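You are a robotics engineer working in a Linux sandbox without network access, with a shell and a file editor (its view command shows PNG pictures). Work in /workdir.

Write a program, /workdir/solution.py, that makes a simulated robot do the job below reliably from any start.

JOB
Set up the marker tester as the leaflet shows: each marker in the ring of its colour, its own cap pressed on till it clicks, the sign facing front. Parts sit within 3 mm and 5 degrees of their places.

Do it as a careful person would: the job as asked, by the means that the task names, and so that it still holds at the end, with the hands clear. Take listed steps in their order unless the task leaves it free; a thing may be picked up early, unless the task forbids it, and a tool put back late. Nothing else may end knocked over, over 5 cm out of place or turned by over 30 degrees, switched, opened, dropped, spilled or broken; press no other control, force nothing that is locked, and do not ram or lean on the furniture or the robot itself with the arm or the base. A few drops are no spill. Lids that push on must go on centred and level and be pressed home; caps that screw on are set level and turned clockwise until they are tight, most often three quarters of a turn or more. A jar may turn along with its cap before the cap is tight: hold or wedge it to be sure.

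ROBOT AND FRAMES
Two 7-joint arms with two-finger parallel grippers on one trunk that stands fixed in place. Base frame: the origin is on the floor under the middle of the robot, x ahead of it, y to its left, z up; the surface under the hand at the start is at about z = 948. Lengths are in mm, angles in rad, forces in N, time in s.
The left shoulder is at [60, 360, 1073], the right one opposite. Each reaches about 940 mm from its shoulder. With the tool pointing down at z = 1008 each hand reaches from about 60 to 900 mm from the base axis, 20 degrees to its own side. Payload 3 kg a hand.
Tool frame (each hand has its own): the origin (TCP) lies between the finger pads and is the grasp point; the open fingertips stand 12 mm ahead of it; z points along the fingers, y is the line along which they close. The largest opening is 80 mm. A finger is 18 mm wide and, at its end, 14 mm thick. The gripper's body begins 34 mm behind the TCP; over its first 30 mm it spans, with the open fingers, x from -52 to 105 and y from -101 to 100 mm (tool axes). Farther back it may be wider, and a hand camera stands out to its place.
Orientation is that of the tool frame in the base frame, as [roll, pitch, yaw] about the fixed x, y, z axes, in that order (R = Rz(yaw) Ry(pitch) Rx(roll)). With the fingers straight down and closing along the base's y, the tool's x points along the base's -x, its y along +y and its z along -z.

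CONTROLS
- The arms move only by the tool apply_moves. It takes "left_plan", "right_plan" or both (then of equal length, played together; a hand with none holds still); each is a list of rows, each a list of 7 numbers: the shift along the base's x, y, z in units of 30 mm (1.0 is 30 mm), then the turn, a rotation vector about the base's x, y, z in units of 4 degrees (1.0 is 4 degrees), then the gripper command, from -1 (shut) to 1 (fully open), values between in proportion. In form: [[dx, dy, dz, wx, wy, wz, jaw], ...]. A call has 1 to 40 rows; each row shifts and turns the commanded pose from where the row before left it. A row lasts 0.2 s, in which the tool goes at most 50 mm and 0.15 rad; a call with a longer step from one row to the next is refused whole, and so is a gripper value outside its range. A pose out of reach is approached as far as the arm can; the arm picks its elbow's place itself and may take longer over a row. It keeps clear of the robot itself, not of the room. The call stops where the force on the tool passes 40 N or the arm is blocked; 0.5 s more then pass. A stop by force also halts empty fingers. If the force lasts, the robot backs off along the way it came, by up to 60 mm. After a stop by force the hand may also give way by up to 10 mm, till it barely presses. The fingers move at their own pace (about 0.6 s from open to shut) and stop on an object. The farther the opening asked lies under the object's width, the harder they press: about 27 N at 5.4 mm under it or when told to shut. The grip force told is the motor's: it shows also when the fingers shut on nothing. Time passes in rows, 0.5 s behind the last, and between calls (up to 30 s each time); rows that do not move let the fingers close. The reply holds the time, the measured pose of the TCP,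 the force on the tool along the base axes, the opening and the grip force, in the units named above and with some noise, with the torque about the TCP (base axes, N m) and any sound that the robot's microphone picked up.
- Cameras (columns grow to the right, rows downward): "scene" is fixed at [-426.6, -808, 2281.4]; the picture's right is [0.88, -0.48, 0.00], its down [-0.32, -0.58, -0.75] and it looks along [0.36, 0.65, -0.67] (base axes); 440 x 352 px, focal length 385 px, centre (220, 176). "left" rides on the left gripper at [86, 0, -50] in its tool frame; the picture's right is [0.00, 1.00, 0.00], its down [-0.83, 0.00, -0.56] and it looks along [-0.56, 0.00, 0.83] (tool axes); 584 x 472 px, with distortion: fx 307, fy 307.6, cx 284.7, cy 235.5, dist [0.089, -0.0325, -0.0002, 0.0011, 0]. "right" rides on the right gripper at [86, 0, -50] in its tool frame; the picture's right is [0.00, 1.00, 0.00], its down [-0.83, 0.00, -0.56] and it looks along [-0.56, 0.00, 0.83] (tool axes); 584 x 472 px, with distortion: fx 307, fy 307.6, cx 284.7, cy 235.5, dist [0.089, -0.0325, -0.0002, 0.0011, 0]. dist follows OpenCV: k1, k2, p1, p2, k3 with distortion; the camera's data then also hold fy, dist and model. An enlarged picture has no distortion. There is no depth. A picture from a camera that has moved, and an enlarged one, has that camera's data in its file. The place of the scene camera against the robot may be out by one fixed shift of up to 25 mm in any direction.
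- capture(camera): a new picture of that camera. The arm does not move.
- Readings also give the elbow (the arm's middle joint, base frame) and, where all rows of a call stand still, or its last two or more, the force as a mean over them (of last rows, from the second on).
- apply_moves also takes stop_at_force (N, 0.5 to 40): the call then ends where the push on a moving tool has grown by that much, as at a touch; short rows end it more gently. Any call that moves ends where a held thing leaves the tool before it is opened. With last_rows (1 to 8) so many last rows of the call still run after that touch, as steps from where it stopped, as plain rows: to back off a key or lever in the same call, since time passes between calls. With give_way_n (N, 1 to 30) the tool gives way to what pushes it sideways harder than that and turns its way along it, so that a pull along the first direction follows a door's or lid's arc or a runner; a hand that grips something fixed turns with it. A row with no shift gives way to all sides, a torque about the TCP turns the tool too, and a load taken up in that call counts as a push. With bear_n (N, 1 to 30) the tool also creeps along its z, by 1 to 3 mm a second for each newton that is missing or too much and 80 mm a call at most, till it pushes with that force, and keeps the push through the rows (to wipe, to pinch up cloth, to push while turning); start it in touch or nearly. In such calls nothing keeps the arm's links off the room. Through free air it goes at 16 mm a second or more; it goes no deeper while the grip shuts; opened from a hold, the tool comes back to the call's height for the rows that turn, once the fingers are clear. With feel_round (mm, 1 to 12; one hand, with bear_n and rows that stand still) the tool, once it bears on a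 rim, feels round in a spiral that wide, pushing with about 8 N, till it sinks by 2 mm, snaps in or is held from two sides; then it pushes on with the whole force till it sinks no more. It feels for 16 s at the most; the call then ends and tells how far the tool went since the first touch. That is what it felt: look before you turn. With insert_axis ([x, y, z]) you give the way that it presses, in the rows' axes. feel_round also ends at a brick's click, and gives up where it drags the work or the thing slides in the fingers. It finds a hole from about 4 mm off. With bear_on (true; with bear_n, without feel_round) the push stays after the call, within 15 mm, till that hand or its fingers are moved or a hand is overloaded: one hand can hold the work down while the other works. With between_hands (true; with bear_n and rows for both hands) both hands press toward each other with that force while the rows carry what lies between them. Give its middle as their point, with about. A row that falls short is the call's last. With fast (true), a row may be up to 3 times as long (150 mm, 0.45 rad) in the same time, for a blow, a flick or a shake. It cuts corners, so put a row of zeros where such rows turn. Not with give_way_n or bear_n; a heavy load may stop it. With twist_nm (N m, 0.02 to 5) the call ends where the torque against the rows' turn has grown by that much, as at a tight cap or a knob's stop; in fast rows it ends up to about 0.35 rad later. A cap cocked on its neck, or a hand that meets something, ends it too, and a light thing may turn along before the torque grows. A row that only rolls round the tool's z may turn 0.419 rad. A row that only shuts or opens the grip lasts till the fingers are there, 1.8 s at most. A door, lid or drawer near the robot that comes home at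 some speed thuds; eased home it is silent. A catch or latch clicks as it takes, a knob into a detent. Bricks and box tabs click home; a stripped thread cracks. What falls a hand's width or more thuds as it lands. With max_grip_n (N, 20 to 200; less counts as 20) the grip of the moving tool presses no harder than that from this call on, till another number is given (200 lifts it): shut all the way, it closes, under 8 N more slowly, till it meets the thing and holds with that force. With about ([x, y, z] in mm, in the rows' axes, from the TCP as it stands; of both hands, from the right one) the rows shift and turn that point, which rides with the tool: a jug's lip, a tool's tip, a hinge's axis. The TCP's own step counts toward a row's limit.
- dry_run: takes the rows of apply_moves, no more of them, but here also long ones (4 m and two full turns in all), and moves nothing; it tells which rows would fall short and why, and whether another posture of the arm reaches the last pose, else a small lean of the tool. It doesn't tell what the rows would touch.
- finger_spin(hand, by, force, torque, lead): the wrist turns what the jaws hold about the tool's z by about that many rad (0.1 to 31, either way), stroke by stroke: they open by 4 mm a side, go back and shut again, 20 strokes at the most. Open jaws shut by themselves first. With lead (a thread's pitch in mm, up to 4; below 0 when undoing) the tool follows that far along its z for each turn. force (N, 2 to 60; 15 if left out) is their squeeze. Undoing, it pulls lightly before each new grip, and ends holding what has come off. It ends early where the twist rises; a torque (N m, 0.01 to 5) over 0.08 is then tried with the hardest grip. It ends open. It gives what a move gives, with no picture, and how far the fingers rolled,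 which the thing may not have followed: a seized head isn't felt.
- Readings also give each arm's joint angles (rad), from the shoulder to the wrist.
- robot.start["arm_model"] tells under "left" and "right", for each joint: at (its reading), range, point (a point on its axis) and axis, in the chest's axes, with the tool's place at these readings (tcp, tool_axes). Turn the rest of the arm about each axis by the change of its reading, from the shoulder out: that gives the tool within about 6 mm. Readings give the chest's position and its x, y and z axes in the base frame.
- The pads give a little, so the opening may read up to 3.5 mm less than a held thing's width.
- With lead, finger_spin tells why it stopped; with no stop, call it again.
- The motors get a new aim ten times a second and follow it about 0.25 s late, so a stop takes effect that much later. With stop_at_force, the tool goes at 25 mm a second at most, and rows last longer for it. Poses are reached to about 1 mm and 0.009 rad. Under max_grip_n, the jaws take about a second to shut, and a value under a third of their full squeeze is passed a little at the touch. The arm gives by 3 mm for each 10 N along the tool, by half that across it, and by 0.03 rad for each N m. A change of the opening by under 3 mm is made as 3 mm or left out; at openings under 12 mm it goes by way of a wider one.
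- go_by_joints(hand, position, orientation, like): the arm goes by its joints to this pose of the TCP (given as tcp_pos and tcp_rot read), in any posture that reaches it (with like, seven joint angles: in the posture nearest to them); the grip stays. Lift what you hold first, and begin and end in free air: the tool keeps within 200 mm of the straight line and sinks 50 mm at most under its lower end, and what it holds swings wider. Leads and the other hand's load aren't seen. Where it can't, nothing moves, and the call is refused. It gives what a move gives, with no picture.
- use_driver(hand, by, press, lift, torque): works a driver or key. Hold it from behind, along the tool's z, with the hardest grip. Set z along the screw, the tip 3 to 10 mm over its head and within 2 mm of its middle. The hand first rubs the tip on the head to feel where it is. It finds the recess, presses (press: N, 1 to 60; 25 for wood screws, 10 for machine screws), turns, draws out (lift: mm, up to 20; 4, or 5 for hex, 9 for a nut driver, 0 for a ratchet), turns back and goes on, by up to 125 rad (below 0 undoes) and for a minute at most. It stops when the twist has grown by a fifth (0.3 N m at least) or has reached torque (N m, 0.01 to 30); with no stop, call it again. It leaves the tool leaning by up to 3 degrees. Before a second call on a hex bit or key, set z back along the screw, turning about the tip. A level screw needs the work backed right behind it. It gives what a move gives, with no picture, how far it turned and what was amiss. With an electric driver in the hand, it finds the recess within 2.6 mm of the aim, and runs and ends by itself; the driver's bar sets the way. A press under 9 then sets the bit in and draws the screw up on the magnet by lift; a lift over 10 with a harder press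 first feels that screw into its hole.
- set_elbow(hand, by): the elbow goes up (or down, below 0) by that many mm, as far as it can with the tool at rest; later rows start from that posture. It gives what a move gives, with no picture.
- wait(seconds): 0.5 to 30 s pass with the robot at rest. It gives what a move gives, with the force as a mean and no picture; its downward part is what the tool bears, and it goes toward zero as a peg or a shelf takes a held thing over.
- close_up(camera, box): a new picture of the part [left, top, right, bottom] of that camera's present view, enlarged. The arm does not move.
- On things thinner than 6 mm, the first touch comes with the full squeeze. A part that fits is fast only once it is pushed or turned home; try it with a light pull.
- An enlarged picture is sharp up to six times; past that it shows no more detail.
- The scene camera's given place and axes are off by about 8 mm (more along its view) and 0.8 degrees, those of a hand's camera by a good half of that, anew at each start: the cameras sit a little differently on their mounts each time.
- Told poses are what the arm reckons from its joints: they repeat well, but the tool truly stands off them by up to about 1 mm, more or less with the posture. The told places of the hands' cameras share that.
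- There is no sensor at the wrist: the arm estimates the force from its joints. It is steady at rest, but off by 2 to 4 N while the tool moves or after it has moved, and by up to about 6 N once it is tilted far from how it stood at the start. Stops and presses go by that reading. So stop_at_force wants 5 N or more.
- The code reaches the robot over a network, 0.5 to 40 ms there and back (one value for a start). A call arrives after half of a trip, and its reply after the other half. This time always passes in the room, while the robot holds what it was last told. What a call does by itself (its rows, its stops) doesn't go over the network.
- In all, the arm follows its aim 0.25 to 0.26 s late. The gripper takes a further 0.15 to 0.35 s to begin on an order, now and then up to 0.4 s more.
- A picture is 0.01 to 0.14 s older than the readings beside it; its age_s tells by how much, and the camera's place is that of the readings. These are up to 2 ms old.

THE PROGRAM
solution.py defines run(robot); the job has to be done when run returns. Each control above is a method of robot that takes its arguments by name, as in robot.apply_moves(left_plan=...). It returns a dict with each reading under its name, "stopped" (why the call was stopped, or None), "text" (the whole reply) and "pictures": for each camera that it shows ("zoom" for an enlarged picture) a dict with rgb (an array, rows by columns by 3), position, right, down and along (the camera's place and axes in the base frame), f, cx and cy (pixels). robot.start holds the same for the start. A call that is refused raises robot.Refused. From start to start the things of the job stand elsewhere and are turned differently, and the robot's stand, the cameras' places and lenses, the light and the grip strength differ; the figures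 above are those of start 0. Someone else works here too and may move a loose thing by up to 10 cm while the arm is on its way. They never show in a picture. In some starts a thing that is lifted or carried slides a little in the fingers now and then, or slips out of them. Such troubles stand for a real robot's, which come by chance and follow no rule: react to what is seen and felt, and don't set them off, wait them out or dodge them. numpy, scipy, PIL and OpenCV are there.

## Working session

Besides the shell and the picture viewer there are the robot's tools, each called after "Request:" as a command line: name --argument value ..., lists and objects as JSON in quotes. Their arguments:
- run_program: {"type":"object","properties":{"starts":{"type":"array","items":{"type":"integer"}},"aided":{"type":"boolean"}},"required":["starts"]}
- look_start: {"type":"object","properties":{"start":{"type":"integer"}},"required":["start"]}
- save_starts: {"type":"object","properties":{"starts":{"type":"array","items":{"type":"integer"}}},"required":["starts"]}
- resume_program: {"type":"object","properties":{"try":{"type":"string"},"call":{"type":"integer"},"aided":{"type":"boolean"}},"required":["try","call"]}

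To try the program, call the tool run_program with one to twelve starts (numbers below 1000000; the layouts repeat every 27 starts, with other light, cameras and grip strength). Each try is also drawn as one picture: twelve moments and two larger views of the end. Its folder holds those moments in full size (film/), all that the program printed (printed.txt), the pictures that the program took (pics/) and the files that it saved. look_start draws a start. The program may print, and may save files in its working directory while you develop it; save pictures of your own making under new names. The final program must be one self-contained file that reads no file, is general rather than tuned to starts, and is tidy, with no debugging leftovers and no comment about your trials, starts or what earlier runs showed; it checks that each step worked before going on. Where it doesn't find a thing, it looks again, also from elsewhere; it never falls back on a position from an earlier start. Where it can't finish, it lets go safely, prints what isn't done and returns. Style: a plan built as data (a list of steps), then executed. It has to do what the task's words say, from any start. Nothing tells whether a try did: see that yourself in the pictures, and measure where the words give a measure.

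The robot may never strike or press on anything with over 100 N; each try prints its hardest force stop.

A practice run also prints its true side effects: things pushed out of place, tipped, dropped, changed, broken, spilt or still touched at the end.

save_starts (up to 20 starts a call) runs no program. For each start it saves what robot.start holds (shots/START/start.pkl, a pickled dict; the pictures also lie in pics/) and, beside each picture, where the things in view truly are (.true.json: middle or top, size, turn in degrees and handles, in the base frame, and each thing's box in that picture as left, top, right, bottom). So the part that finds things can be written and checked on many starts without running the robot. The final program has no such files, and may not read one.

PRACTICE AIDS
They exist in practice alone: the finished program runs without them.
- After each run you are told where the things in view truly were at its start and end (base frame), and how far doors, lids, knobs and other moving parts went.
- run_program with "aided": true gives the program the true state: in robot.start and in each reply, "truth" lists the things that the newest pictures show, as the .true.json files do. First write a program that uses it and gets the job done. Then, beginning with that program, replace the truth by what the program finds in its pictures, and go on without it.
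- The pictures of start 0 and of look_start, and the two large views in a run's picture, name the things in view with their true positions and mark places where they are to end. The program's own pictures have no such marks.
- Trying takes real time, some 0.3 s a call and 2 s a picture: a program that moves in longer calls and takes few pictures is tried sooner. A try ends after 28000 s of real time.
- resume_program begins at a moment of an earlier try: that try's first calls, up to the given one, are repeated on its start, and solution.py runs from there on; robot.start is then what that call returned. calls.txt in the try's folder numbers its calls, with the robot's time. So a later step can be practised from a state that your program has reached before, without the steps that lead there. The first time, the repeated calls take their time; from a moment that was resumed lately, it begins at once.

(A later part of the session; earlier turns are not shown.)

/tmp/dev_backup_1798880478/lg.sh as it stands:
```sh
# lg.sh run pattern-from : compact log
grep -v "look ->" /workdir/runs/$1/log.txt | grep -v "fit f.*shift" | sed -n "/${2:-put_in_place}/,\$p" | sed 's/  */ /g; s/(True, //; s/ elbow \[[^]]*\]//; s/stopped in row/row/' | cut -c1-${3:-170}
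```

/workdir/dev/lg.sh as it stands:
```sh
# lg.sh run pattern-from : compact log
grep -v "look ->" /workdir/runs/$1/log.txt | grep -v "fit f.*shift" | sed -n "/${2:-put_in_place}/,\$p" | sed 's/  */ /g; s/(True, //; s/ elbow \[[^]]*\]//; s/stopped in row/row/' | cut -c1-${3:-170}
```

Request:
run_program --starts '[40,29,56,57,58,61,62,64,68,70]' --aided true

```text
start 40: the program ran to its end; ended at 722 s after 416 calls; force stops 0; side effects: none; picture: runs/022_start40/film.png
truly, at the start (base frame, mm): tester marker middle [790.0, 335.0, 1022.0], turned -90.0 degrees; tester marker middle [720.0, 335.0, 1022.0], turned -90.0 degrees; tester marker middle [790.0, 395.0, 1022.0], turned -90.0 degrees; tester marker middle [650.0, 335.0, 1022.0], turned -90.0 degrees; tester marker middle [720.0, 395.0, 1022.0], turned -90.0 degrees; tester marker middle [650.0, 395.0, 1022.0], turned -90.0 degrees; marker sign middle [755.0, -122.0, 1046.0], turned 180.0 degrees; marker cap middle [790.0, -55.0, 982.0], turned -90.0 degrees; marker cap middle [650.0, 5.0, 982.0], turned -90.0 degrees; marker cap middle [720.0, 5.0, 982.0], turned -90.0 degrees; marker cap middle [798.0, -10.0, 969.0], turned -60.0 degrees; marker cap middle [636.0, -39.0, 969.0], turned -72.0 degrees; marker cap middle [720.0, -55.0, 982.0], turned -90.0 degrees; marker kit board middle [725.0, 160.0, 965.0], turned -90.0 degrees; wooden marker stand middle [741.0, 160.0, 986.0], turned -90.0 degrees; kitchen scale tare button middle [619.0, 630.0, 967.0], slid to -0.0 (shut 0.0, open 2.0)
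truly, at the end (base frame, mm): tester marker middle [708.0, 212.0, 1030.0], turned -100.0 degrees; tester marker middle [708.0, 160.0, 1030.0], turned -81.0 degrees; tester marker middle [708.0, 108.0, 1030.0], turned -50.0 degrees; tester marker middle [755.0, 212.0, 1050.0], turned -100.0 degrees; tester marker middle [754.0, 159.0, 1050.0], turned -80.0 degrees; tester marker middle [754.0, 108.0, 1050.0], turned -79.0 degrees; marker sign middle [789.0, 160.0, 1081.0], turned -90.0 degrees; marker cap middle [708.0, 212.0, 1082.0], turned -51.0 degrees; marker cap middle [708.0, 160.0, 1082.0], turned -41.0 degrees; marker cap middle [708.0, 108.0, 1082.0], turned -61.0 degrees; marker cap middle [755.0, 212.0, 1102.0], turned 146.0 degrees; marker cap middle [754.0, 159.0, 1102.0], turned -178.0 degrees; marker cap middle [754.0, 108.0, 1102.0], turned -99.0 degrees
truly, parts that move: kitchen scale tare button slides from 0 (shut) to 2 (open) mm: -0 at the start, -0 to -0 on the way, -0 at the end
Trouble: the blue cap has shifted too close to something
The marker tester is set up.

start 29: the program ran to its end; ended at 741 s after 490 calls; force stops 0; side effects: none; picture: runs/022_start29/film.png
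truly, at the start (base frame, mm): tester marker middle [790.0, 185.0, 1022.0], turned -90.0 degrees; tester marker middle [720.0, 185.0, 1022.0], turned -90.0 degrees; tester marker middle [790.0, 245.0, 1022.0], turned -90.0 degrees; tester marker middle [650.0, 185.0, 1022.0], turned -90.0 degrees; tester marker middle [720.0, 245.0, 1022.0], turned -90.0 degrees; tester marker middle [650.0, 245.0, 1022.0], turned -90.0 degrees; marker sign middle [755.0, -272.0, 1046.0], turned 180.0 degrees; marker cap middle [790.0, -205.0, 982.0], turned -90.0 degrees; marker cap middle [650.0, -145.0, 982.0], turned -90.0 degrees; marker cap middle [720.0, -145.0, 982.0], turned -90.0 degrees; marker cap middle [793.0, -125.0, 969.0], turned 51.0 degrees; marker cap middle [650.0, -205.0, 982.0], turned -90.0 degrees; marker cap middle [720.0, -205.0, 982.0], turned -90.0 degrees; wooden marker stand middle [741.0, 10.0, 986.0], turned -90.0 degrees; marker kit board middle [725.0, 10.0, 965.0], turned -90.0 degrees
truly, at the end (base frame, mm): tester marker middle [709.0, 63.0, 1030.0], turned -56.0 degrees; tester marker middle [709.0, 10.0, 1030.0], turned -100.0 degrees; tester marker middle [708.0, -41.0, 1030.0], turned -52.0 degrees; tester marker middle [755.0, 62.0, 1050.0], turned -101.0 degrees; tester marker middle [755.0, 10.0, 1050.0], turned -79.0 degrees; tester marker middle [755.0, -42.0, 1050.0], turned -102.0 degrees; marker sign middle [789.0, 10.0, 1081.0], turned -90.0 degrees; marker cap middle [709.0, 63.0, 1082.0], turned -62.0 degrees; marker cap middle [709.0, 10.0, 1082.0], turned -101.0 degrees; marker cap middle [708.0, -41.0, 1082.0], turned -60.0 degrees; marker cap middle [755.0, 62.0, 1102.0], turned 132.0 degrees; marker cap middle [755.0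, 10.0, 1102.0], turned -50.0 degrees; marker cap middle [755.0, -42.0, 1102.0], turned 9.0 degrees; kitchen scale middle [705.0, 535.0, 957.0], turned -90.0 degrees
truly, parts that move: kitchen scale tare button slides from 0 (shut) to 2 (open) mm: -0 at the start, -0 to -0 on the way, -0 at the end
Trouble: the place for the purple marker is not where it was
Trouble: the purple marker slipped out of the fingers
Trouble: the red marker did not go into its place
The marker tester is set up.

start 56: the program ran to its end; ended at 575 s after 408 calls; force stops 0; side effects: none; picture: runs/022_start56/film.png
truly, at the start (base frame, mm): tester marker middle [790.0, 185.0, 1022.0], turned -90.0 degrees; tester marker middle [720.0, 185.0, 1022.0], turned -90.0 degrees; tester marker middle [790.0, 245.0, 1022.0], turned -90.0 degrees; tester marker middle [650.0, 185.0, 1022.0], turned -90.0 degrees; tester marker middle [720.0, 245.0, 1022.0], turned -90.0 degrees; tester marker middle [650.0, 245.0, 1022.0], turned -90.0 degrees; marker sign middle [755.0, -271.0, 1046.0], turned 180.0 degrees; marker cap middle [790.0, -205.0, 982.0], turned -90.0 degrees; marker cap middle [650.0, -145.0, 982.0], turned -90.0 degrees; marker cap middle [720.0, -145.0, 982.0], turned -90.0 degrees; marker cap middle [793.0, -125.0, 969.0], turned 51.0 degrees; marker cap middle [650.0, -205.0, 982.0], turned -90.0 degrees; marker cap middle [720.0, -205.0, 982.0], turned -90.0 degrees; marker kit board middle [725.0, 10.0, 965.0], turned -90.0 degrees; wooden marker stand middle [741.0, 10.0, 986.0], turned -90.0 degrees
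truly, at the end (base frame, mm): tester marker middle [708.0, 62.0, 1030.0], turned -100.0 degrees; tester marker middle [709.0, 10.0, 1030.0], turned -100.0 degrees; tester marker middle [708.0, -42.0, 1030.0], turned -51.0 degrees; tester marker middle [754.0, 62.0, 1050.0], turned -101.0 degrees; tester marker middle [754.0, 10.0, 1050.0], turned -70.0 degrees; tester marker middle [754.0, -42.0, 1050.0], turned -99.0 degrees; marker sign middle [789.0, 10.0, 1081.0], turned -90.0 degrees; marker cap middle [708.0, 62.0, 1082.0], turned -61.0 degrees; marker cap middle [709.0, 10.0, 1082.0], turned -101.0 degrees; marker cap middle [708.0, -42.0, 1082.0], turned -60.0 degrees; marker cap middle [754.0, 62.0, 1102.0], turned 128.0 degrees; marker cap middle [754.0, 10.0, 1102.0], turned -70.0 degrees; marker cap middle [754.0, -42.0, 1102.0], turned 10.0 degrees; kitchen scale middle [705.0, 535.0, 957.0], turned -90.0 degrees
truly, parts that move: kitchen scale tare button slides from 0 (shut) to 2 (open) mm: -0 at the start, -0 to -0 on the way, -0 at the end
Trouble: the left hand found no route
Trouble: the left hand found no route
Trouble: the left hand found no route
Trouble: the left hand found no route
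Trouble: the right hand was stopped on its way: stopped in row 36 (right hand): the arm was blocked (hand on something outside); the commanded pose is now the measured one
Trouble: the right hand was stopped on its way: stopped in row 3 (right hand): the arm was blocked (hand on something outside); the commanded pose is now the measured one
Trouble: the sign slipped out of the fingers
The marker tester is set up.

start 57: the program ran to its end; ended at 521 s after 366 calls; force stops 0; side effects: none; picture: runs/022_start57/film.png
truly, at the start (base frame, mm): tester marker middle [790.0, 285.0, 1022.0], turned -90.0 degrees; tester marker middle [720.0, 285.0, 1022.0], turned -90.0 degrees; tester marker middle [790.0, 345.0, 1022.0], turned -90.0 degrees; tester marker middle [650.0, 285.0, 1022.0], turned -90.0 degrees; tester marker middle [720.0, 345.0, 1022.0], turned -90.0 degrees; tester marker middle [650.0, 345.0, 1022.0], turned -90.0 degrees; marker sign middle [755.0, -172.0, 1046.0], turned 180.0 degrees; marker cap middle [790.0, -105.0, 982.0], turned -90.0 degrees; marker cap middle [650.0, -45.0, 982.0], turned -90.0 degrees; marker cap middle [720.0, -45.0, 982.0], turned -90.0 degrees; marker cap middle [790.0, -45.0, 982.0], turned -90.0 degrees; marker cap middle [650.0, -105.0, 982.0], turned -90.0 degrees; marker cap middle [720.0, -105.0, 982.0], turned -90.0 degrees; wooden marker stand middle [741.0, 110.0, 986.0], turned -90.0 degrees; marker kit board middle [725.0, 110.0, 965.0], turned -90.0 degrees
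truly, at the end (base frame, mm): tester marker middle [708.0, 162.0, 1030.0], turned -100.0 degrees; tester marker middle [708.0, 110.0, 1030.0], turned -90.0 degrees; tester marker middle [708.0, 58.0, 1030.0], turned -51.0 degrees; tester marker middle [754.0, 162.0, 1050.0], turned -110.0 degrees; tester marker middle [754.0, 110.0, 1050.0], turned -80.0 degrees; tester marker middle [754.0, 58.0, 1050.0], turned -100.0 degrees; marker sign middle [791.0, 111.0, 1081.0], turned -90.0 degrees; marker cap middle [708.0, 162.0, 1082.0], turned -80.0 degrees; marker cap middle [708.0, 110.0, 1082.0], turned -91.0 degrees; marker cap middle [708.0, 58.0, 1082.0], turned -60.0 degrees; marker cap middle [754.0, 162.0, 1102.0], turned -100.0 degrees; marker cap middle [754.0, 110.0, 1102.0], turned -61.0 degrees; marker cap middle [754.0, 58.0, 1102.0], turned -80.0 degrees
truly, parts that move: kitchen scale tare button slides from 0 (shut) to 2 (open) mm: -0 at the start, -0 to -0 on the way, -0 at the end
The marker tester is set up.

start 58: the program ran to its end; ended at 645 s after 420 calls; force stops 0; side effects: none; picture: runs/022_start58/film.png
truly, at the start (base frame, mm): tester marker middle [790.0, 185.0, 1022.0], turned -90.0 degrees; tester marker middle [720.0, 185.0, 1022.0], turned -90.0 degrees; tester marker middle [790.0, 245.0, 1022.0], turned -90.0 degrees; tester marker middle [650.0, 185.0, 1022.0], turned -90.0 degrees; tester marker middle [720.0, 245.0, 1022.0], turned -90.0 degrees; tester marker middle [650.0, 245.0, 1022.0], turned -90.0 degrees; marker sign middle [755.0, -272.0, 1046.0], turned 180.0 degrees; marker cap middle [774.0, -195.0, 969.0], turned -47.0 degrees; marker cap middle [650.0, -145.0, 982.0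], turned -90.0 degrees; marker cap middle [720.0, -145.0, 982.0], turned -90.0 degrees; marker cap middle [790.0, -145.0, 982.0], turned -90.0 degrees; marker cap middle [667.0, -191.0, 969.0], turned -3.0 degrees; marker cap middle [720.0, -205.0, 982.0], turned -90.0 degrees; marker kit board middle [725.0, 10.0, 965.0], turned -90.0 degrees; wooden marker stand middle [741.0, 10.0, 986.0], turned -90.0 degrees; kitchen scale tare button middle [619.0, 480.0, 967.0], slid to -0.0 (shut 0.0, open 2.0)
truly, at the end (base frame, mm): tester marker middle [708.0, 62.0, 1030.0], turned -101.0 degrees; tester marker middle [708.0, 10.0, 1030.0], turned -101.0 degrees; tester marker middle [708.0, -42.0, 1030.0], turned -50.0 degrees; tester marker middle [754.0, 62.0, 1050.0], turned -100.0 degrees; tester marker middle [754.0, 10.0, 1050.0], turned -70.0 degrees; tester marker middle [754.0, -42.0, 1050.0], turned -101.0 degrees; marker sign middle [789.0, 10.0, 1081.0], turned -91.0 degrees; marker cap middle [708.0, 62.0, 1082.0], turned 161.0 degrees; marker cap middle [708.0, 10.0, 1082.0], turned -80.0 degrees; marker cap middle [708.0, -42.0, 1082.0], turned -61.0 degrees; marker cap middle [754.0, 62.0, 1102.0], turned -71.0 degrees; marker cap middle [754.0, 10.0, 1102.0], turned 151.0 degrees; marker cap middle [754.0, -42.0, 1102.0], turned 9.0 degrees; kitchen scale middle [705.0, 535.0, 957.0], turned -90.0 degrees
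truly, parts that move: kitchen scale tare button slides from 0 (shut) to 2 (open) mm: -0 at the start, -0 to -0 on the way, -0 at the end
Trouble: the purple cap is no longer where it was
Trouble: the orange cap is no longer where it was
The marker tester is set up.

start 61: the program ran to its end; ended at 697 s after 455 calls; force stops 0; side effects: none; picture: runs/022_start61/film.png
truly, at the start (base frame, mm): tester marker middle [790.0, 185.0, 1022.0], turned -90.0 degrees; tester marker middle [720.0, 185.0, 1022.0], turned -90.0 degrees; tester marker middle [790.0, 245.0, 1022.0], turned -90.0 degrees; tester marker middle [650.0, 185.0, 1022.0], turned -90.0 degrees; tester marker middle [720.0, 245.0, 1022.0], turned -90.0 degrees; tester marker middle [650.0, 245.0, 1022.0], turned -90.0 degrees; marker sign middle [755.0, -272.0, 1046.0], turned 180.0 degrees; marker cap middle [790.0, -205.0, 982.0], turned -90.0 degrees; marker cap middle [650.0, -145.0, 982.0], turned -90.0 degrees; marker cap middle [702.0, -143.0, 969.0], turned 19.0 degrees; marker cap middle [793.0, -168.0, 968.0], turned 49.0 degrees; marker cap middle [642.0, -185.0, 969.0], turned 125.0 degrees; marker cap middle [720.0, -205.0, 982.0], turned -90.0 degrees; marker kit board middle [725.0, 10.0, 965.0], turned -90.0 degrees; wooden marker stand middle [741.0, 10.0, 986.0], turned -90.0 degrees; kitchen scale tare button middle [619.0, 480.0, 967.0], slid to -0.0 (shut 0.0, open 2.0)
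truly, at the end (base frame, mm): tester marker middle [708.0, 62.0, 1030.0], turned -100.0 degrees; tester marker middle [708.0, 10.0, 1030.0], turned -100.0 degrees; tester marker middle [708.0, -42.0, 1030.0], turned -50.0 degrees; tester marker middle [754.0, 62.0, 1050.0], turned -100.0 degrees; tester marker middle [754.0, 10.0, 1050.0], turned -71.0 degrees; tester marker middle [754.0, -42.0, 1050.0], turned -100.0 degrees; marker sign middle [791.0, 10.0, 1081.0], turned -90.0 degrees; marker cap middle [708.0, 62.0, 1082.0], turned -60.0 degrees; marker cap middle [708.0, 10.0, 1082.0], turned -100.0 degrees; marker cap middle [708.0, -42.0, 1082.0], turned -106.0 degrees; marker cap middle [754.0, 62.0, 1102.0], turned 164.0 degrees; marker cap middle [754.0, 10.0, 1102.0], turned 93.0 degrees; marker cap middle [754.0, -42.0, 1102.0], turned 10.0 degrees; kitchen scale middle [705.0, 535.0, 957.0], turned -90.0 degrees
truly, parts that move: kitchen scale tare button slides from 0 (shut) to 2 (open) mm: -0 at the start, -0 to -0 on the way, -0 at the end
Trouble: the purple cap is no longer where it was
Trouble: the green cap is no longer where it was
The marker tester is set up.

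start 62: the program ran to its end; ended at 629 s after 436 calls; force stops 0; side effects: none; picture: runs/022_start62/film.png
truly, at the start (base frame, mm): tester marker middle [790.0, 235.0, 1022.0], turned -90.0 degrees; tester marker middle [720.0, 235.0, 1022.0], turned -90.0 degrees; tester marker middle [790.0, 295.0, 1022.0], turned -90.0 degrees; tester marker middle [650.0, 235.0, 1022.0], turned -90.0 degrees; tester marker middle [720.0, 295.0, 1022.0], turned -90.0 degrees; tester marker middle [650.0, 295.0, 1022.0], turned -90.0 degrees; marker sign middle [755.0, -222.0, 1046.0], turned 180.0 degrees; marker cap middle [807.0, -151.0, 969.0], turned 0.0 degrees; marker cap middle [650.0, -95.0, 982.0], turned -90.0 degrees; marker cap middle [720.0, -95.0, 982.0], turned -90.0 degrees; marker cap middle [790.0, -95.0, 982.0], turned -90.0 degrees; marker cap middle [633.0, -137.0, 969.0], turned -65.0 degrees; marker cap middle [720.0, -155.0, 982.0], turned -90.0 degrees; marker kit board middle [725.0, 60.0, 965.0], turned -90.0 degrees; wooden marker stand middle [741.0, 60.0, 986.0], turned -90.0 degrees; kitchen scale tare button middle [619.0, 530.0, 967.0], slid to -0.0 (shut 0.0, open 2.0)
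truly, at the end (base frame, mm): tester marker middle [709.0, 112.0, 1030.0], turned -99.0 degrees; tester marker middle [709.0, 60.0, 1030.0], turned -100.0 degrees; tester marker middle [708.0, 8.0, 1030.0], turned -50.0 degrees; tester marker middle [754.0, 112.0, 1050.0], turned -110.0 degrees; tester marker middle [754.0, 60.0, 1050.0], turned -91.0 degrees; tester marker middle [754.0, 8.0, 1050.0], turned -109.0 degrees; marker sign middle [789.0, 60.0, 1081.0], turned -90.0 degrees; marker cap middle [709.0, 112.0, 1082.0], turned 176.0 degrees; marker cap middle [709.0, 60.0, 1082.0], turned -101.0 degrees; marker cap middle [708.0, 8.0, 1082.0], turned -60.0 degrees; marker cap middle [754.0, 112.0, 1102.0], turned -21.0 degrees; marker cap middle [754.0, 60.0, 1102.0], turned 130.0 degrees; marker cap middle [754.0, 8.0, 1102.0], turned 10.0 degrees
truly, parts that move: kitchen scale tare button slides from 0 (shut) to 2 (open) mm: -0 at the start, -0 to -0 on the way, -0 at the end; price checker power key slides from 0 (shut) to 2 (open) mm: -0 at the start, -0 to -0 on the way, -0 at the end
Trouble: the purple marker slipped out of the fingers
Trouble: the purple cap is no longer where it was
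Trouble: the red cap has shifted too close to something
Trouble: the red cap has shifted too close to something
Trouble: the red cap has shifted too close to something
Trouble: the red cap has shifted too close to something
Trouble: the red cap has shifted too close to something
Trouble: the red cap has shifted too close to something
The marker tester is set up.

start 64: the program ran to its end; ended at 647 s after 415 calls; force stops 0; side effects: none; picture: runs/022_start64/film.png
truly, at the start (base frame, mm): tester marker middle [790.0, 235.0, 1022.0], turned -90.0 degrees; tester marker middle [720.0, 235.0, 1022.0], turned -90.0 degrees; tester marker middle [790.0, 295.0, 1022.0], turned -90.0 degrees; tester marker middle [650.0, 235.0, 1022.0], turned -90.0 degrees; tester marker middle [720.0, 295.0, 1022.0], turned -90.0 degrees; tester marker middle [650.0, 295.0, 1022.0], turned -90.0 degrees; marker sign middle [755.0, -222.0, 1046.0], turned 180.0 degrees; marker cap middle [790.0, -155.0, 982.0], turned -90.0 degrees; marker cap middle [642.0, -112.0, 969.0], turned 38.0 degrees; marker cap middle [720.0, -95.0, 982.0], turned -90.0 degrees; marker cap middle [787.0, -115.0, 969.0], turned -64.0 degrees; marker cap middle [650.0, -155.0, 982.0], turned -90.0 degrees; marker cap middle [720.0, -155.0, 982.0], turned -90.0 degrees; wooden marker stand middle [741.0, 60.0, 986.0], turned -90.0 degrees; marker kit board middle [725.0, 60.0, 965.0], turned -90.0 degrees
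truly, at the end (base frame, mm): tester marker middle [708.0, 112.0, 1030.0], turned -100.0 degrees; tester marker middle [708.0, 60.0, 1030.0], turned -101.0 degrees; tester marker middle [708.0, 8.0, 1030.0], turned -50.0 degrees; tester marker middle [754.0, 112.0, 1050.0], turned -130.0 degrees; tester marker middle [754.0, 60.0, 1050.0], turned -71.0 degrees; tester marker middle [754.0, 8.0, 1050.0], turned -70.0 degrees; marker sign middle [789.0, 60.0, 1081.0], turned -90.0 degrees; marker cap middle [708.0, 112.0, 1082.0], turned -81.0 degrees; marker cap middle [708.0, 60.0, 1082.0], turned 122.0 degrees; marker cap middle [708.0, 8.0, 1082.0], turned -60.0 degrees; marker cap middle [754.0, 112.0, 1102.0], turned 170.0 degrees; marker cap middle [754.0, 60.0, 1102.0], turned -60.0 degrees; marker cap middle [754.0, 8.0, 1102.0], turned -90.0 degrees
truly, parts that move: kitchen scale tare button slides from 0 (shut) to 2 (open) mm: -0 at the start, -0 to -0 on the way, -0 at the end
Trouble: the blue cap is no longer where it was
Trouble: the orange cap is no longer where it was
The marker tester is set up.

start 68: the program ran to its end; ended at 635 s after 427 calls; force stops 0; side effects: none; picture: runs/022_start68/film.png
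truly, at the start (base frame, mm): tester marker middle [790.0, 235.0, 1022.0], turned -90.0 degrees; tester marker middle [720.0, 235.0, 1022.0], turned -90.0 degrees; tester marker middle [790.0, 295.0, 1022.0], turned -90.0 degrees; tester marker middle [650.0, 235.0, 1022.0], turned -90.0 degrees; tester marker middle [720.0, 295.0, 1022.0], turned -90.0 degrees; tester marker middle [650.0, 295.0, 1022.0], turned -90.0 degrees; marker sign middle [755.0, -221.0, 1046.0], turned -180.0 degrees; marker cap middle [790.0, -155.0, 982.0], turned -90.0 degrees; marker cap middle [650.0, -95.0, 982.0], turned -90.0 degrees; marker cap middle [694.0, -118.0, 969.0], turned -155.0 degrees; marker cap middle [790.0, -95.0, 982.0], turned -90.0 degrees; marker cap middle [650.0, -155.0, 982.0], turned -90.0 degrees; marker cap middle [720.0, -155.0, 982.0], turned -90.0 degrees; marker kit board middle [725.0, 60.0, 965.0], turned -90.0 degrees; wooden marker stand middle [741.0, 60.0, 986.0], turned -90.0 degrees; kitchen scale tare button middle [619.0, 530.0, 967.0], slid to -0.0 (shut 0.0, open 2.0)
truly, at the end (base frame, mm): tester marker middle [708.0, 112.0, 1030.0], turned -99.0 degrees; tester marker middle [709.0, 60.0, 1030.0], turned -100.0 degrees; tester marker middle [709.0, 8.0, 1030.0], turned -50.0 degrees; tester marker middle [754.0, 112.0, 1050.0], turned -130.0 degrees; tester marker middle [754.0, 60.0, 1050.0], turned -79.0 degrees; tester marker middle [755.0, 8.0, 1050.0], turned -61.0 degrees; marker sign middle [789.0, 61.0, 1081.0], turned -90.0 degrees; marker cap middle [708.0, 112.0, 1082.0], turned -80.0 degrees; marker cap middle [709.0, 60.0, 1082.0], turned -100.0 degrees; marker cap middle [709.0, 8.0, 1082.0], turned 104.0 degrees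; marker cap middle [754.0, 112.0, 1102.0], turned -101.0 degrees; marker cap middle [754.0, 60.0, 1102.0], turned -49.0 degrees; marker cap middle [755.0, 8.0, 1102.0], turned -80.0 degrees
truly, parts that move: kitchen scale tare button slides from 0 (shut) to 2 (open) mm: -0 at the start, -0 to -0 on the way, -0 at the end
Trouble: the black marker slipped out of the fingers
The marker tester is set up.

start 70: the program ran to its end; ended at 551 s after 371 calls; force stops 0; side effects: none; picture: runs/022_start70/film.png
truly, at the start (base frame, mm): tester marker middle [790.0, 235.0, 1022.0], turned -90.0 degrees; tester marker middle [720.0, 235.0, 1022.0], turned -90.0 degrees; tester marker middle [790.0, 295.0, 1022.0], turned -90.0 degrees; tester marker middle [650.0, 235.0, 1022.0], turned -90.0 degrees; tester marker middle [720.0, 295.0, 1022.0], turned -90.0 degrees; tester marker middle [650.0, 295.0, 1022.0], turned -90.0 degrees; marker sign middle [755.0, -221.0, 1046.0], turned 180.0 degrees; marker cap middle [790.0, -155.0, 982.0], turned -90.0 degrees; marker cap middle [665.0, -111.0, 969.0], turned -67.0 degrees; marker cap middle [720.0, -95.0, 982.0], turned -90.0 degrees; marker cap middle [790.0, -95.0, 982.0], turned -90.0 degrees; marker cap middle [650.0, -155.0, 982.0], turned -90.0 degrees; marker cap middle [720.0, -155.0, 982.0], turned -90.0 degrees; wooden marker stand middle [741.0, 60.0, 986.0], turned -90.0 degrees; marker kit board middle [725.0, 60.0, 965.0], turned -90.0 degrees; sticky note pack middle [963.0, -399.0, 990.0], turned -145.0 degrees
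truly, at the end (base frame, mm): tester marker middle [708.0, 112.0, 1030.0], turned -100.0 degrees; tester marker middle [708.0, 60.0, 1030.0], turned -100.0 degrees; tester marker middle [708.0, 8.0, 1030.0], turned -50.0 degrees; tester marker middle [754.0, 112.0, 1050.0], turned -129.0 degrees; tester marker middle [755.0, 60.0, 1050.0], turned -80.0 degrees; tester marker middle [754.0, 8.0, 1050.0], turned -70.0 degrees; marker sign middle [789.0, 60.0, 1081.0], turned -90.0 degrees; marker cap middle [708.0, 112.0, 1082.0], turned -81.0 degrees; marker cap middle [708.0, 60.0, 1082.0], turned 177.0 degrees; marker cap middle [708.0, 8.0, 1082.0], turned -60.0 degrees; marker cap middle [754.0, 112.0, 1102.0], turned -101.0 degrees; marker cap middle [755.0, 60.0, 1102.0], turned -70.0 degrees; marker cap middle [754.0, 8.0, 1102.0], turned -92.0 degrees
truly, parts that move: kitchen scale tare button slides from 0 (shut) to 2 (open) mm: -0 at the start, -0 to -0 on the way, -0 at the end
The marker tester is set up.
```

```bash
cd /workdir; for d in runs/022_start*; do grep -h "calibrate ->" $d/log.txt | sed 's/.*kit/kit/; s/gains.*//' | sed 's/  */ /g'; done; grep -n "PRINT" runs/022_start56/log.txt | cut -c1-150; sh dev/lg.sh 022_start56 'put_in_place sign' 260 | head -90
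```

```text
kit [741. 9.7 958.8] yaw 0.01 L [-1.03, 2.46, -1.07, -0.74, 0.34, -0.06] R [-1.17, 0.1, 4.9, -0.03, 0.07, 0.46] 
kit [741.2 160.2 959. ] yaw 0.03 L [-1.06, 2.63, 7.08, -0.02, 0.01, 0.34] R [2.31, -3.1, 4.24, 0.44, 0.13, 0.24] 
kit [740.8 9.7 960.1] yaw -0.00 L [-5.27, 6.68, 0.55, 0.0, -0.16, 0.05] R [-3.97, -1.59, -7.54, 0.03, 0.08, 0.12] 
kit [741.4 110.1 959.8] yaw 0.00 L [-0.69, 0.37, -4.64, 0.33, 0.05, 0.06] R [4.0, -0.88, -4.42, 0.2, 0.13, -0.16] 
kit [741.1 10.1 959. ] yaw -0.08 L [5.03, 3.35, 4.67, -0.72, 0.03, 0.33] R [-2.15, -0.48, 0.78, 0.63, 0.34, -0.37] 
kit [741.1 9.8 959.2] yaw 0.08 L [-2.51, 3.94, -5.67, -0.36, -0.17, -0.05] R [0.58, -0.44, -0.81, 0.61, 0.27, 0.04] 
kit [741.1 59.8 959.2] yaw -0.10 L [-2.1, 5.43, -3.8, 0.11, -0.06, 0.39] R [-6.84, 1.04, 0.65, 0.2, -0.03, -0.1] 
kit [741.1 60. 959.5] yaw -0.04 L [-3.68, -4.35, -4.27, -0.06, -0.1, -0.24] R [3.87, 2.92, 7.73, -0.05, 0.05, -0.25] 
kit [740.7 60.1 959.8] yaw -0.01 L [0.69, -0.92, -18.04, -0.19, 0.62, -0.43] R [-4.36, -3.75, -4.41, 0.28, 0.42, 0.2] 
kit [740.9 60. 960.3] yaw -0.05 L [-5.24, 0.51, -4.26, -0.13, 0.02, -0.16] R [6.83, -0.36, -4.19, -0.16, 0.18, 0.55] 
154:[  157  187] PRINT Trouble: the left hand found no route
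165:[  157  189] PRINT Trouble: the left hand found no route
176:[  157  193] PRINT Trouble: the left hand found no route
187:[  157  196] PRINT Trouble: the left hand found no route
200:[  180  213] PRINT Trouble: the right hand was stopped on its way: stopped in row 36 (right hand): the arm was blocked (hand on something outside)
204:[  182  218] PRINT Trouble: the right hand was stopped on its way: stopped in row 3 (right hand): the arm was blocked (hand on something outside);
349:[  511  619] PRINT Trouble: the sign slipped out of the fingers
377:[  575  697] PRINT The marker tester is set up.
[ 498 607] put_in_place sign call 359
[ 498 607] choose_transfer -> sign final=True right cost 9.2 open 24 pick [ 690.1 -272.2 1121.8] az -1 tilt 55 place [ 789.8 -55.3 1158.1] az 90 tilt 55
[ 509 616] feel -> touched=False off [ 0.1 -0.5 0.3] F [-1.4, -2.4, -0.1]
[ 510 618] grip -> opening 3.1 at [ 690.2 -272.7 1122.2] off [ 0.1 -0.5 0.4] call 366
[ 510 619] stopped: row 5 (right hand): the held thing left the tool; the commanded pose is now the measured one call 367
[ 511 619] PRINT Trouble: the sign slipped out of the fingers
[ 514 622] put_in_place sign call 369
[ 522 629] sight_sign -> sign at [ 744.9 -268.9 1046.7] tilt 0.9 head 73 err [ 0.9 -0.9 0.7] (tilt 1 yaw -90.0)
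[ 522 629] find_sign -> sign at [ 744.9 -268.9 1046.7] tilt 0.9 head 73 err [ 0.9 -0.9 0.7] (tilt 1 yaw -90.0) faces 90
[ 522 629] choose_transfer -> sign final=True right cost 8.7 open 24 pick [ 680.2 -267.6 1122.4] az 1 tilt 55 place [ 789.8 -55.3 1158.1] az 90 tilt 55
[ 529 635] feel -> touched=False off [-0.3 -0.3 0.4] F [0.3, -2.6, 1.6]
[ 530 636] grip -> opening 3.1 at [ 679.8 -268. 1122.7] off [-0.4 -0.4 0.3] call 382
[ 551 669] track_stand -> True kit [740.34, 9.63, 960.22] yaw 0.08 truth [([741.0, 10.0, 986.0], -90.0)]
[ 551 669] sight_sign -> sign at [ 788.9 10.2 1127. ] tilt 0.3 head 139 err [-0.1 0.2 1. ] (tilt 0 yaw 0.0)
[ 554 676] feel -> touched=False off [-0.2 0.2 2. ] F [-2.1, -1.1, 4.3]
[ 562 688] track_stand -> True kit [740.4, 9.81, 960.19] yaw 0.02 truth [([741.0, 10.0, 986.0], -90.0)]
[ 562 688] sight_sign -> sign at [ 788.3 10.2 1082.5] tilt 0.6 head 175 err [-0.7 0.2 1.5] (tilt 1 yaw 0.0)
[ 564 689] put_in_place -> DONE sign at [ 788.3 10.2 1082.5] tilt 0.6 head 175 err [-0.7 0.2 1.5] (tilt 1 yaw 0.0)
[ 575 697] PRINT The marker tester is set up.
```

```bash
cd /workdir; sed -n 135,215p runs/022_start56/log.txt | grep -v "fit f" | sed 's/  */ /g' | cut -c1-250
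```

```text
[ 143 165] grip -> opening 16.8 at [ 717.6 245.6 1044.6] off [ 0.1 -0.2 0. ] elbow [221.0, 435.0, 1346.8] call 119
[ 148 172] sight_held_rod pad at 82.0
[ 148 173] sight_held_rod -> goal off [-0.5 0.3 -0. ] held purple marker at [ 753.8 9.9 1119.7] tilt 0.3 head 16 err [-0.2 -0.1 0.7] (tilt 0 yaw 20.0) pad at 83.2
[ 154 180] feel -> touched=False off [0.3 0.1 2.1] F [-0.7, 2.4, 3.9]
[ 157 184] accept -> (np.True_, 'purple marker at [ 753.5 10.3 1051.2] tilt 0.1 head 119 err [-0.5 0.3 1.2] (tilt 0 yaw 20.0)')
[ 157 184] put_in_place -> DONE purple marker at [ 753.8 9.7 1051.1] tilt 0.0 head 0 err [-0.2 -0.3 1.1] (tilt 0 yaw 20.0)
[ 157 184] put_in_place purple cap call 130
[ 157 185] choose_transfer -> purple cap final=True left cost 7.6 open 32 pick [ 649.3 -203.8 998.1] az -60 tilt 30 place [ 752.4 10.2 1118.6] az -20 tilt 30
[ 157 185] dry: left hand would fall short: row 3, 4 (row 3: joint 1 at its end (1 is at the shoulder); short by 66.0 mm and 0.262 rad; another posture of the arm reaches the last pose)
[ 157 185] dry: left hand would fall short: row 3, 4 (row 3: joint 1 at its end (1 is at the shoulder); short by 12.0 mm and 0.052 rad; another posture of the arm reaches the last pose)
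[ 157 185] dry: left hand would fall short: row 3, 4, 5 (row 3: joint 1 at its end (1 is at the shoulder); short by 69.0 mm and 0.297 rad; another posture of the arm reaches the last pose)
[ 157 186] dry: left hand would fall short: row 3, 4, 5 (row 3: joint 1 at its end (1 is at the shoulder); short by 14.0 mm and 0.07 rad; another posture of the arm reaches the last pose)
[ 157 186] dry: left hand would fall short: row 3, 4 (row 3: joint 1 at its end (1 is at the shoulder); short by 48.0 mm and 0.209 rad; another posture of the arm reaches the last pose)
[ 157 186] dry: left hand would fall short: row 3, 4 (row 3: joint 1 at its end (1 is at the shoulder); short by 43.0 mm and 0.175 rad; another posture of the arm reaches the last pose)
[ 157 187] dry: left hand would fall short: row 3, 4 (row 3: joint 1 at its end (1 is at the shoulder); short by 48.0 mm and 0.244 rad; another posture of the arm reaches the last pose)
[ 157 187] dry: left hand would fall short: row 3, 4 (row 3: joint 1 at its end (1 is at the shoulder); short by 58.0 mm and 0.262 rad; another posture of the arm reaches the last pose)
[ 157 187] PRINT Trouble: the left hand found no route
[ 157 187] put_in_place purple cap call 138
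[ 157 187] choose_transfer -> purple cap final=True left cost 7.6 open 32 pick [ 649.3 -203.8 998.1] az -60 tilt 30 place [ 752.4 10.2 1118.6] az -20 tilt 30
[ 157 187] dry: left hand would fall short: row 3, 4 (row 3: joint 1 at its end (1 is at the shoulder); short by 66.0 mm and 0.262 rad; another posture of the arm reaches the last pose)
[ 157 187] dry: left hand would fall short: row 3, 4 (row 3: joint 1 at its end (1 is at the shoulder); short by 12.0 mm and 0.052 rad; another posture of the arm reaches the last pose)
[ 157 188] dry: left hand would fall short: row 3, 4, 5 (row 3: joint 1 at its end (1 is at the shoulder); short by 69.0 mm and 0.297 rad; another posture of the arm reaches the last pose)
[ 157 188] dry: left hand would fall short: row 3, 4, 5 (row 3: joint 1 at its end (1 is at the shoulder); short by 14.0 mm and 0.07 rad; another posture of the arm reaches the last pose)
[ 157 188] dry: left hand would fall short: row 3, 4 (row 3: joint 1 at its end (1 is at the shoulder); short by 34.0 mm and 0.14 rad; another posture of the arm reaches the last pose)
[ 157 188] dry: left hand would fall short: row 3, 4 (row 3: joint 1 at its end (1 is at the shoulder); short by 37.0 mm and 0.157 rad; another posture of the arm reaches the last pose)
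[ 157 188] dry: left hand would fall short: row 3, 4 (row 3: joint 1 at its end (1 is at the shoulder); short by 46.0 mm and 0.227 rad; another posture of the arm reaches the last pose)
[ 157 189] dry: left hand would fall short: row 3, 4 (row 3: joint 1 at its end (1 is at the shoulder); short by 32.0 mm and 0.122 rad; another posture of the arm reaches the last pose)
[ 157 189] PRINT Trouble: the left hand found no route
[ 157 189] put_in_place black cap call 146
[ 157 189] choose_transfer -> black cap final=True left cost 9.4 open 32 pick [ 719.4 -204. 998. ] az -60 tilt 30 place [ 752.5 -41.6 1118.6] az -30 tilt 30
[ 157 189] dry: left hand would fall short: row 2, 3, 4, 5 (row 2: joint 1 at its end (1 is at the shoulder); short by 14.0 mm and 0.07 rad; another posture of the arm reaches the last pose)
[ 157 189] dry: left hand would fall short: row 3, 4, 5 (row 3: joint 1 at its end (1 is at the shoulder); short by 38.0 mm and 0.175 rad; another posture of the arm reaches the last pose)
[ 157 190] dry: left hand would fall short: row 2, 3, 4 (row 2: joint 1 at its end (1 is at the shoulder); short by 29.0 mm and 0.105 rad; another posture of the arm reaches the last pose)
[ 157 190] dry: left hand would fall short: row 2, 3, 4, 5 (row 2: joint 1 at its end (1 is at the shoulder); short by 31.0 mm and 0.122 rad; another posture of the arm reaches the last pose)
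[ 157 191] dry: left hand would fall short: row 2, 3, 4 (row 2: joint 1 at its end (1 is at the shoulder); short by 22.0 mm and 0.105 rad; another posture of the arm reaches the last pose)
[ 157 192] dry: left hand would fall short: row 3, 4, 5 (row 3: joint 1 at its end (1 is at the shoulder); short by 40.0 mm and 0.192 rad; another posture of the arm reaches the last pose)
[ 157 192] dry: left hand would fall short: row 3, 4, 5 (row 3: joint 1 at its end (1 is at the shoulder); short by 48.0 mm and 0.209 rad; another posture of the arm reaches the last pose)
[ 157 193] dry: left hand would fall short: row 2, 3, 4 (row 2: joint 1 at its end (1 is at the shoulder); short by 13.0 mm and 0.052 rad; another posture of the arm reaches the last pose)
[ 157 193] PRINT Trouble: the left hand found no route
[ 157 193] put_in_place black cap call 154
[ 157 193] choose_transfer -> black cap final=True left cost 9.4 open 32 pick [ 719.4 -204. 998. ] az -60 tilt 30 place [ 752.5 -41.6 1118.6] az -30 tilt 30
[ 157 193] dry: left hand would fall short: row 2, 3, 4, 5 (row 2: joint 1 at its end (1 is at the shoulder); short by 14.0 mm and 0.07 rad; another posture of the arm reaches the last pose)
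[ 157 193] dry: left hand would fall short: row 3, 4, 5 (row 3: joint 1 at its end (1 is at the shoulder); short by 38.0 mm and 0.175 rad; another posture of the arm reaches the last pose)
[ 157 193] dry: left hand would fall short: row 2, 3, 4 (row 2: joint 1 at its end (1 is at the shoulder); short by 29.0 mm and 0.105 rad; another posture of the arm reaches the last pose)
[ 157 194] dry: left hand would fall short: row 2, 3, 4, 5 (row 2: joint 1 at its end (1 is at the shoulder); short by 31.0 mm and 0.122 rad; another posture of the arm reaches the last pose)
[ 157 196] dry: left hand would fall short: row 3, 4, 5 (row 3: joint 1 at its end (1 is at the shoulder); short by 43.0 mm and 0.192 rad; another posture of the arm reaches the last pose)
[ 157 196] dry: left hand would fall short: row 3, 4, 5 (row 3: joint 1 at its end (1 is at the shoulder); short by 47.0 mm and 0.209 rad; another posture of the arm reaches the last pose)
[ 157 196] dry: left hand would fall short: row 3, 4, 5 (row 3: joint 1 at its end (1 is at the shoulder); short by 33.0 mm and 0.175 rad; another posture of the arm reaches the last pose)
[ 157 196] dry: left hand would fall short: row 2, 3, 4 (row 2: joint 1 at its end (1 is at the shoulder); short by 60.0 mm and 0.262 rad; another posture of the arm reaches the last pose)
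[ 157 196] PRINT Trouble: the left hand found no route
[ 157 196] put_in_place blue cap call 162
[ 170 203] look -> v33 right [ 621.7 -25.4 1170. ] az -30 tilt 31 elbow [191.9, -310.0, 1367.0]
[ 170 203] accept -> (np.True_, 'blue cap at [ 793.2 -121.3 969.8] tilt 90.0 head 144 err [-1.8 1.7 1.8] (tilt 90 yaw 143.0)')
[ 170 203] mouth_evidence -> -1.83
[ 170 203] tell_ends -> (np.True_, 'blue cap at [ 793.2 -121.3 969.8] tilt 90.0 head -36 err [-1.8 1.7 1.8] (tilt 90 yaw 143.0)')
[ 170 205] choose_transfer -> blue cap final=False right cost 26.4 open 58 pick [ 793.2 -121.3 980. ] az 64 tilt 30 place [610.8 89.7 980. ] az -56 tilt 30
[ 172 213] stopped: stopped in row 36 (right hand): the arm was blocked (hand on something outside); the commanded pose is now the call 170
[ 180 213] PRINT Trouble: the right hand was stopped on its way: stopped in row 36 (right hand): the arm was blocked (hand on something outside); the commanded pose is now the measured one
[ 180 213] put_in_place blue cap call 170
[ 180 214] choose_transfer -> blue cap final=False right cost 25.7 open 58 pick [ 793.2 -121.3 980. ] az 64 tilt 30 place [610.8 89.7 980. ] az -56 tilt 30
[ 180 218] stopped: stopped in row 3 (right hand): the arm was blocked (hand on something outside); the commanded pose is now the call 172
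[ 182 218] PRINT Trouble: the right hand was stopped on its way: stopped in row 3 (right hand): the arm was blocked (hand on something outside); the commanded pose is now the measured one
[ 182 218] put_in_place purple cap call 172
[ 182 218] choose_transfer -> purple cap final=True right cost 7.4 open 32 pick [ 648.4 -205.4 998. ] az 10 tilt 35 place [ 752.3 8.8 1118.4] az 30 tilt 35
[ 191 228] accept -> (np.True_, 'purple cap at [ 649.9 -205.6 982.5] tilt 0.4 head -138 err [-0.1 -0.6 0.5] (tilt 0 yaw 0.0)')
[ 195 231] feel -> touched=False off [-0.5 -0.1 1.4] F [-1.9, -0.6, -1.0]
[ 196 232] feel -> touched=False off [ 0.4 0.6 -0.6] F [-0.5, -1.2, 0.7]
[ 197 233] grip -> opening 18.5 at [ 648.6 -205.4 997.3] off [ 0.5 0.6 -0.8] elbow [165.9, -280.1, 1371.0] call 182
[ 204 244] sight_held_rod pad at 35.8
[ 204 245] sight_held_rod -> goal off [0.4 0.2 0.4] held purple cap at [ 754.5 9.1 1147.9] tilt 0.2 head -56 err [0.5 0.1 0.9] (tilt 1 yaw 19.0) pad at 35.7
```

```bash
cd /workdir; sh dev/lg.sh 022_start29 'put_in_place purple marker' 230 | head -24; echo ....; sh dev/lg.sh 022_start29 'put_in_place red marker' 230 | head -50
```

```text
[ 135 164] put_in_place purple marker call 111
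[ 135 164] choose_transfer -> purple marker final=True left cost 8.2 open 30 pick [ 720.6 245.1 1041.8] az -20 tilt 46 place [ 751.9 9.7 1070.4] az 0 tilt 45
[ 140 169] accept -> (np.True_, 'purple marker at [ 722.8 244.2 1021.3] tilt 0.9 head 163 err [ 2.8 -0.8 -0.7] (tilt 0 yaw 0.0)')
[ 143 171] feel -> touched=False off [ 0.2 -0.1 -0.1] F [-1.2, 0.3, 0.6]
[ 144 173] grip -> opening 17.9 at [ 720.7 244.7 1041.7] off [ 0.2 -0.3 -0.2] call 118
[ 150 180] sight_held_rod pad at 81.9
[ 150 181] sight_held_rod -> goal off [0.1 0.6 0.2] held purple marker at [ 750.5 10.2 1105.4] tilt 5.1 head 3 err [-0.5 0.2 3.4] (tilt 1 yaw 16.0) pad at 96.3
[ 152 186] stopped: row 6 (left hand): the force on the tool changed by as much as was asked; the commanded pose now li call 124
[ 154 186] feel -> touched=True off [-0.4 -0.1 32.6] F [0.4, -1.5, 1.7]
[ 156 189] sight_held_rod pad at 96.3
[ 156 189] PRINT Trouble: the place for the purple marker is not where it was
[ 167 202] feel -> touched=False off [-0.2 1. 0.4] F [0.2, -0.8, -0.6]
[ 169 204] put_in_place purple marker call 133
[ 180 213] track_stand -> True kit [741.18, 9.44, 959.29] yaw 0.06 truth [([741.0, 10.0, 986.0], -90.0)]
[ 180 213] find purple marker
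[ 185 219] accept -> (np.True_, 'purple marker at [592.7 45.7 968.3] tilt 90.0 head 160 err [-1.3 -0.3 0.3] (tilt 90 yaw 160.0)')
[ 185 219] find -> purple marker at [592.7 45.7 968.3] tilt 90.0 head 160 err [-1.3 -0.3 0.3] (tilt 90 yaw 160.0)
[ 185 219] choose_transfer -> purple marker final=True left cost 9.7 open 26 pick [579.1 50.6 977.3] az 160 tilt -40 place [ 745.2 9.4 1064.8] az 0 tilt 50
[ 195 226] accept -> (np.True_, 'purple marker at [593.7 46.2 968.3] tilt 90.0 head 160 err [-0.3 0.2 0.3] (tilt 90 yaw 160.0)')
[ 198 229] feel -> touched=False off [-0.3 0.4 0. ] F [-1.9, -0.2, 0.6]
[ 199 231] grip -> opening 16.8 at [579.8 51.6 977.3] off [-0.3 0.4 0. ] call 154
[ 199 233] stopped: row 5 (left hand): the held thing left the tool; the commanded pose is now the measured one call 155
[ 201 233] PRINT Trouble: the purple marker slipped out of the fingers
[ 203 235] put_in_place purple marker call 157
....
[ 473 553] put_in_place red marker call 319
[ 473 553] choose_transfer -> red marker final=True left cost 5.4 open 30 pick [ 792.1 184. 1038.5] az -30 tilt 40 place [ 706.6 62.6 1047.1] az -40 tilt 40
[ 482 560] accept -> (np.True_, 'red marker at [ 793.7 183.2 1021.7] tilt 0.1 head -86 err [ 3.7 -1.8 -0.3] (tilt 0 yaw 0.0)')
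[ 487 564] feel -> touched=False off [-0.1 0.1 -0.1] F [-0.7, 1.0, 1.2]
[ 488 566] grip -> opening 17.9 at [ 791.9 184.4 1038.3] off [-0.1 0.2 -0.2] call 328
[ 494 572] sight_held_rod pad at 77.9
[ 494 573] sight_held_rod -> goal off [0. 1.4 0. ] held red marker at [ 706.7 62.2 1102.1] tilt 4.9 head -34 err [ 1.7 -0.8 1.1] (tilt 0 yaw -9.0) pad at 76.0
[ 497 579] stopped: row 7 (left hand): the force on the tool changed by as much as was asked; the commanded pose now li call 336
[ 499 579] feel -> touched=True off [ 0.3 0.2 29. ] F [-2.0, -0.5, 0.2]
[ 501 582] sight_held_rod pad at 76.0
[ 501 582] sight_held_rod -> goal off [-0.2 1.4 -0.1] held red marker at [ 707.5 63.6 1100. ] tilt 0.2 head 96 err [ 2.5 -1.4 1. ] (tilt 5 yaw -9.0) pad at 75.9
[ 504 588] stopped: row 6 (left hand): the force on the tool changed by as much as was asked; the commanded pose now li call 344
[ 506 588] feel -> touched=True off [-0. 0.3 28.2] F [-1.9, 1.1, 0.0]
[ 508 591] sight_held_rod pad at 75.9
[ 508 592] sight_held_rod -> goal off [ 0.1 1.5 -0.2] held red marker at [ 708.4 63.2 1099.7] tilt 0.8 head -36 err [ 2.4 -0.8 0.7] (tilt 4 yaw -9.0) pad at 76.0
[ 511 598] stopped: row 7 (left hand): the force on the tool changed by as much as was asked; the commanded pose now li call 352
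[ 513 598] feel -> touched=True off [-0.5 0.1 29.3] F [-1.7, 0.7, 1.3]
[ 515 600] sight_held_rod pad at 76.0
[ 515 601] sight_held_rod -> goal off [ 0.2 1.8 -0.1] held red marker at [ 709.4 62.2 1099.9] tilt 0.3 head -86 err [ 2.4 -0.8 0.9] (tilt 5 yaw -8.0) pad at 75.9
[ 517 608] stopped: row 10 (left hand): the force on the tool changed by as much as was asked; the commanded pose now l call 359
[ 520 608] feel -> touched=True off [-0.6 -0.4 12.1] F [-0.6, -0.7, 1.6]
[ 522 611] sight_held_rod pad at 75.9
[ 522 612] sight_held_rod -> goal off [ 0.1 1.8 -0.2] held red marker at [ 707.1 64.4 1100. ] tilt 0.7 head 12 err [ 2.1 -0.6 1. ] (tilt 4 yaw -8.0) pad at 76.0
[ 525 621] stopped: row 11 (left hand): the force on the tool changed by as much as was asked; the commanded pose now l call 367
[ 528 621] feel -> touched=True off [-0.3 -0. 9.7] F [-0.7, -0.4, 0.7]
[ 529 623] PRINT Trouble: the red marker did not go into its place
[ 540 636] feel -> touched=False off [ 0.5 -0.3 -0.3] F [-1.0, 0.6, 1.3]
[ 543 639] put_in_place red marker call 373
[ 543 639] find red marker
[ 553 649] accept -> (np.True_, 'red marker at [597.4 -0.4 968.3] tilt 90.0 head 160 err [-0.6 -0.4 0.3] (tilt 90 yaw 160.0)')
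[ 553 649] find -> red marker at [597.4 -0.4 968.3] tilt 90.0 head 160 err [-0.6 -0.4 0.3] (tilt 90 yaw 160.0)
[ 553 649] choose_transfer -> red marker final=True left cost 7.6 open 26 pick [580. 5.8 977.3] az 160 tilt -40 place [ 701.2 67.1 1048.8] az -40 tilt 50
[ 562 656] accept -> (np.True_, 'red marker at [597.5 -0.3 968.3] tilt 90.0 head 160 err [-0.5 -0.3 0.3] (tilt 90 yaw 160.0)')
[ 568 660] feel -> touched=False off [-0.3 0.2 0.6] F [-1.4, 0.2, 0.2]
[ 569 661] grip -> opening 16.4 at [579.8 6.3 977.8] off [-0.3 0.3 0.5] call 389
[ 582 675] sight_held_rod pad at 80.5
[ 582 676] sight_held_rod -> goal off [ 0.5 1.8 -0.2] held red marker at [ 708.9 61.5 1100.8] tilt 0.8 head 20 err [-0.1 0.5 -0.2] (tilt 1 yaw 33.0) pad at 80.0
[ 588 682] feel -> touched=False off [ 0. -0.1 2.2] F [-0.5, -1.7, 2.3]
[ 590 686] accept -> (np.True_, 'red marker at [ 708.7 62.8 1030.5] tilt 0.1 head -163 err [-0.3 -0.2 -0.5] (tilt 0 yaw 34.0)')
[ 590 686] put_in_place -> DONE red marker at [ 708.1 61.4 1030.3] tilt 0.0 head 49 err [-0.9 -1.6 -0.7] (tilt 0 yaw 34.0)
[ 590 686] put_in_place orange cap call 401
[ 590 686] choose_transfer -> orange cap final=True left cost 7.2 open 32 pick [ 648.8 -144.8 997.8] az -20 tilt 36 place [ 706.7 10.3 1097.6] az -30 tilt 35
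[ 598 692] accept -> (np.True_, 'orange cap at [ 650.7 -145.1 982.1] tilt 0.8 head 152 err [ 0.7 -0.1 0.1] (tilt 0 yaw 0.0)')
[ 601 694] feel -> touched=False off [-0.6 -0. 0.1] F [0.1, -0.5, 0.1]
[ 602 696] grip -> opening 18.3 at [ 648.2 -144.4 997.7] off [-0.7 -0. -0. ] call 408
[ 609 706] sight_held_rod pad at 36.5
[ 609 707] sight_held_rod -> goal off [0.2 1.4 0.1] held orange cap at [ 707.8 9.4 1126.8] tilt 1.0 head -34 err [-0.2 1.4 -0.2] (tilt 1 yaw -10.0) pad at 36.7
[ 614 714] feel -> touched=False off [-0.1 0.6 3.1] F [-0.8, -0.2, 3.9]
[ 614 719] heard snap call 416
[ 616 719] press_down -> at [ 706.5 12.4 1097.9] F [-1.5, 0.5, 21.1]
```

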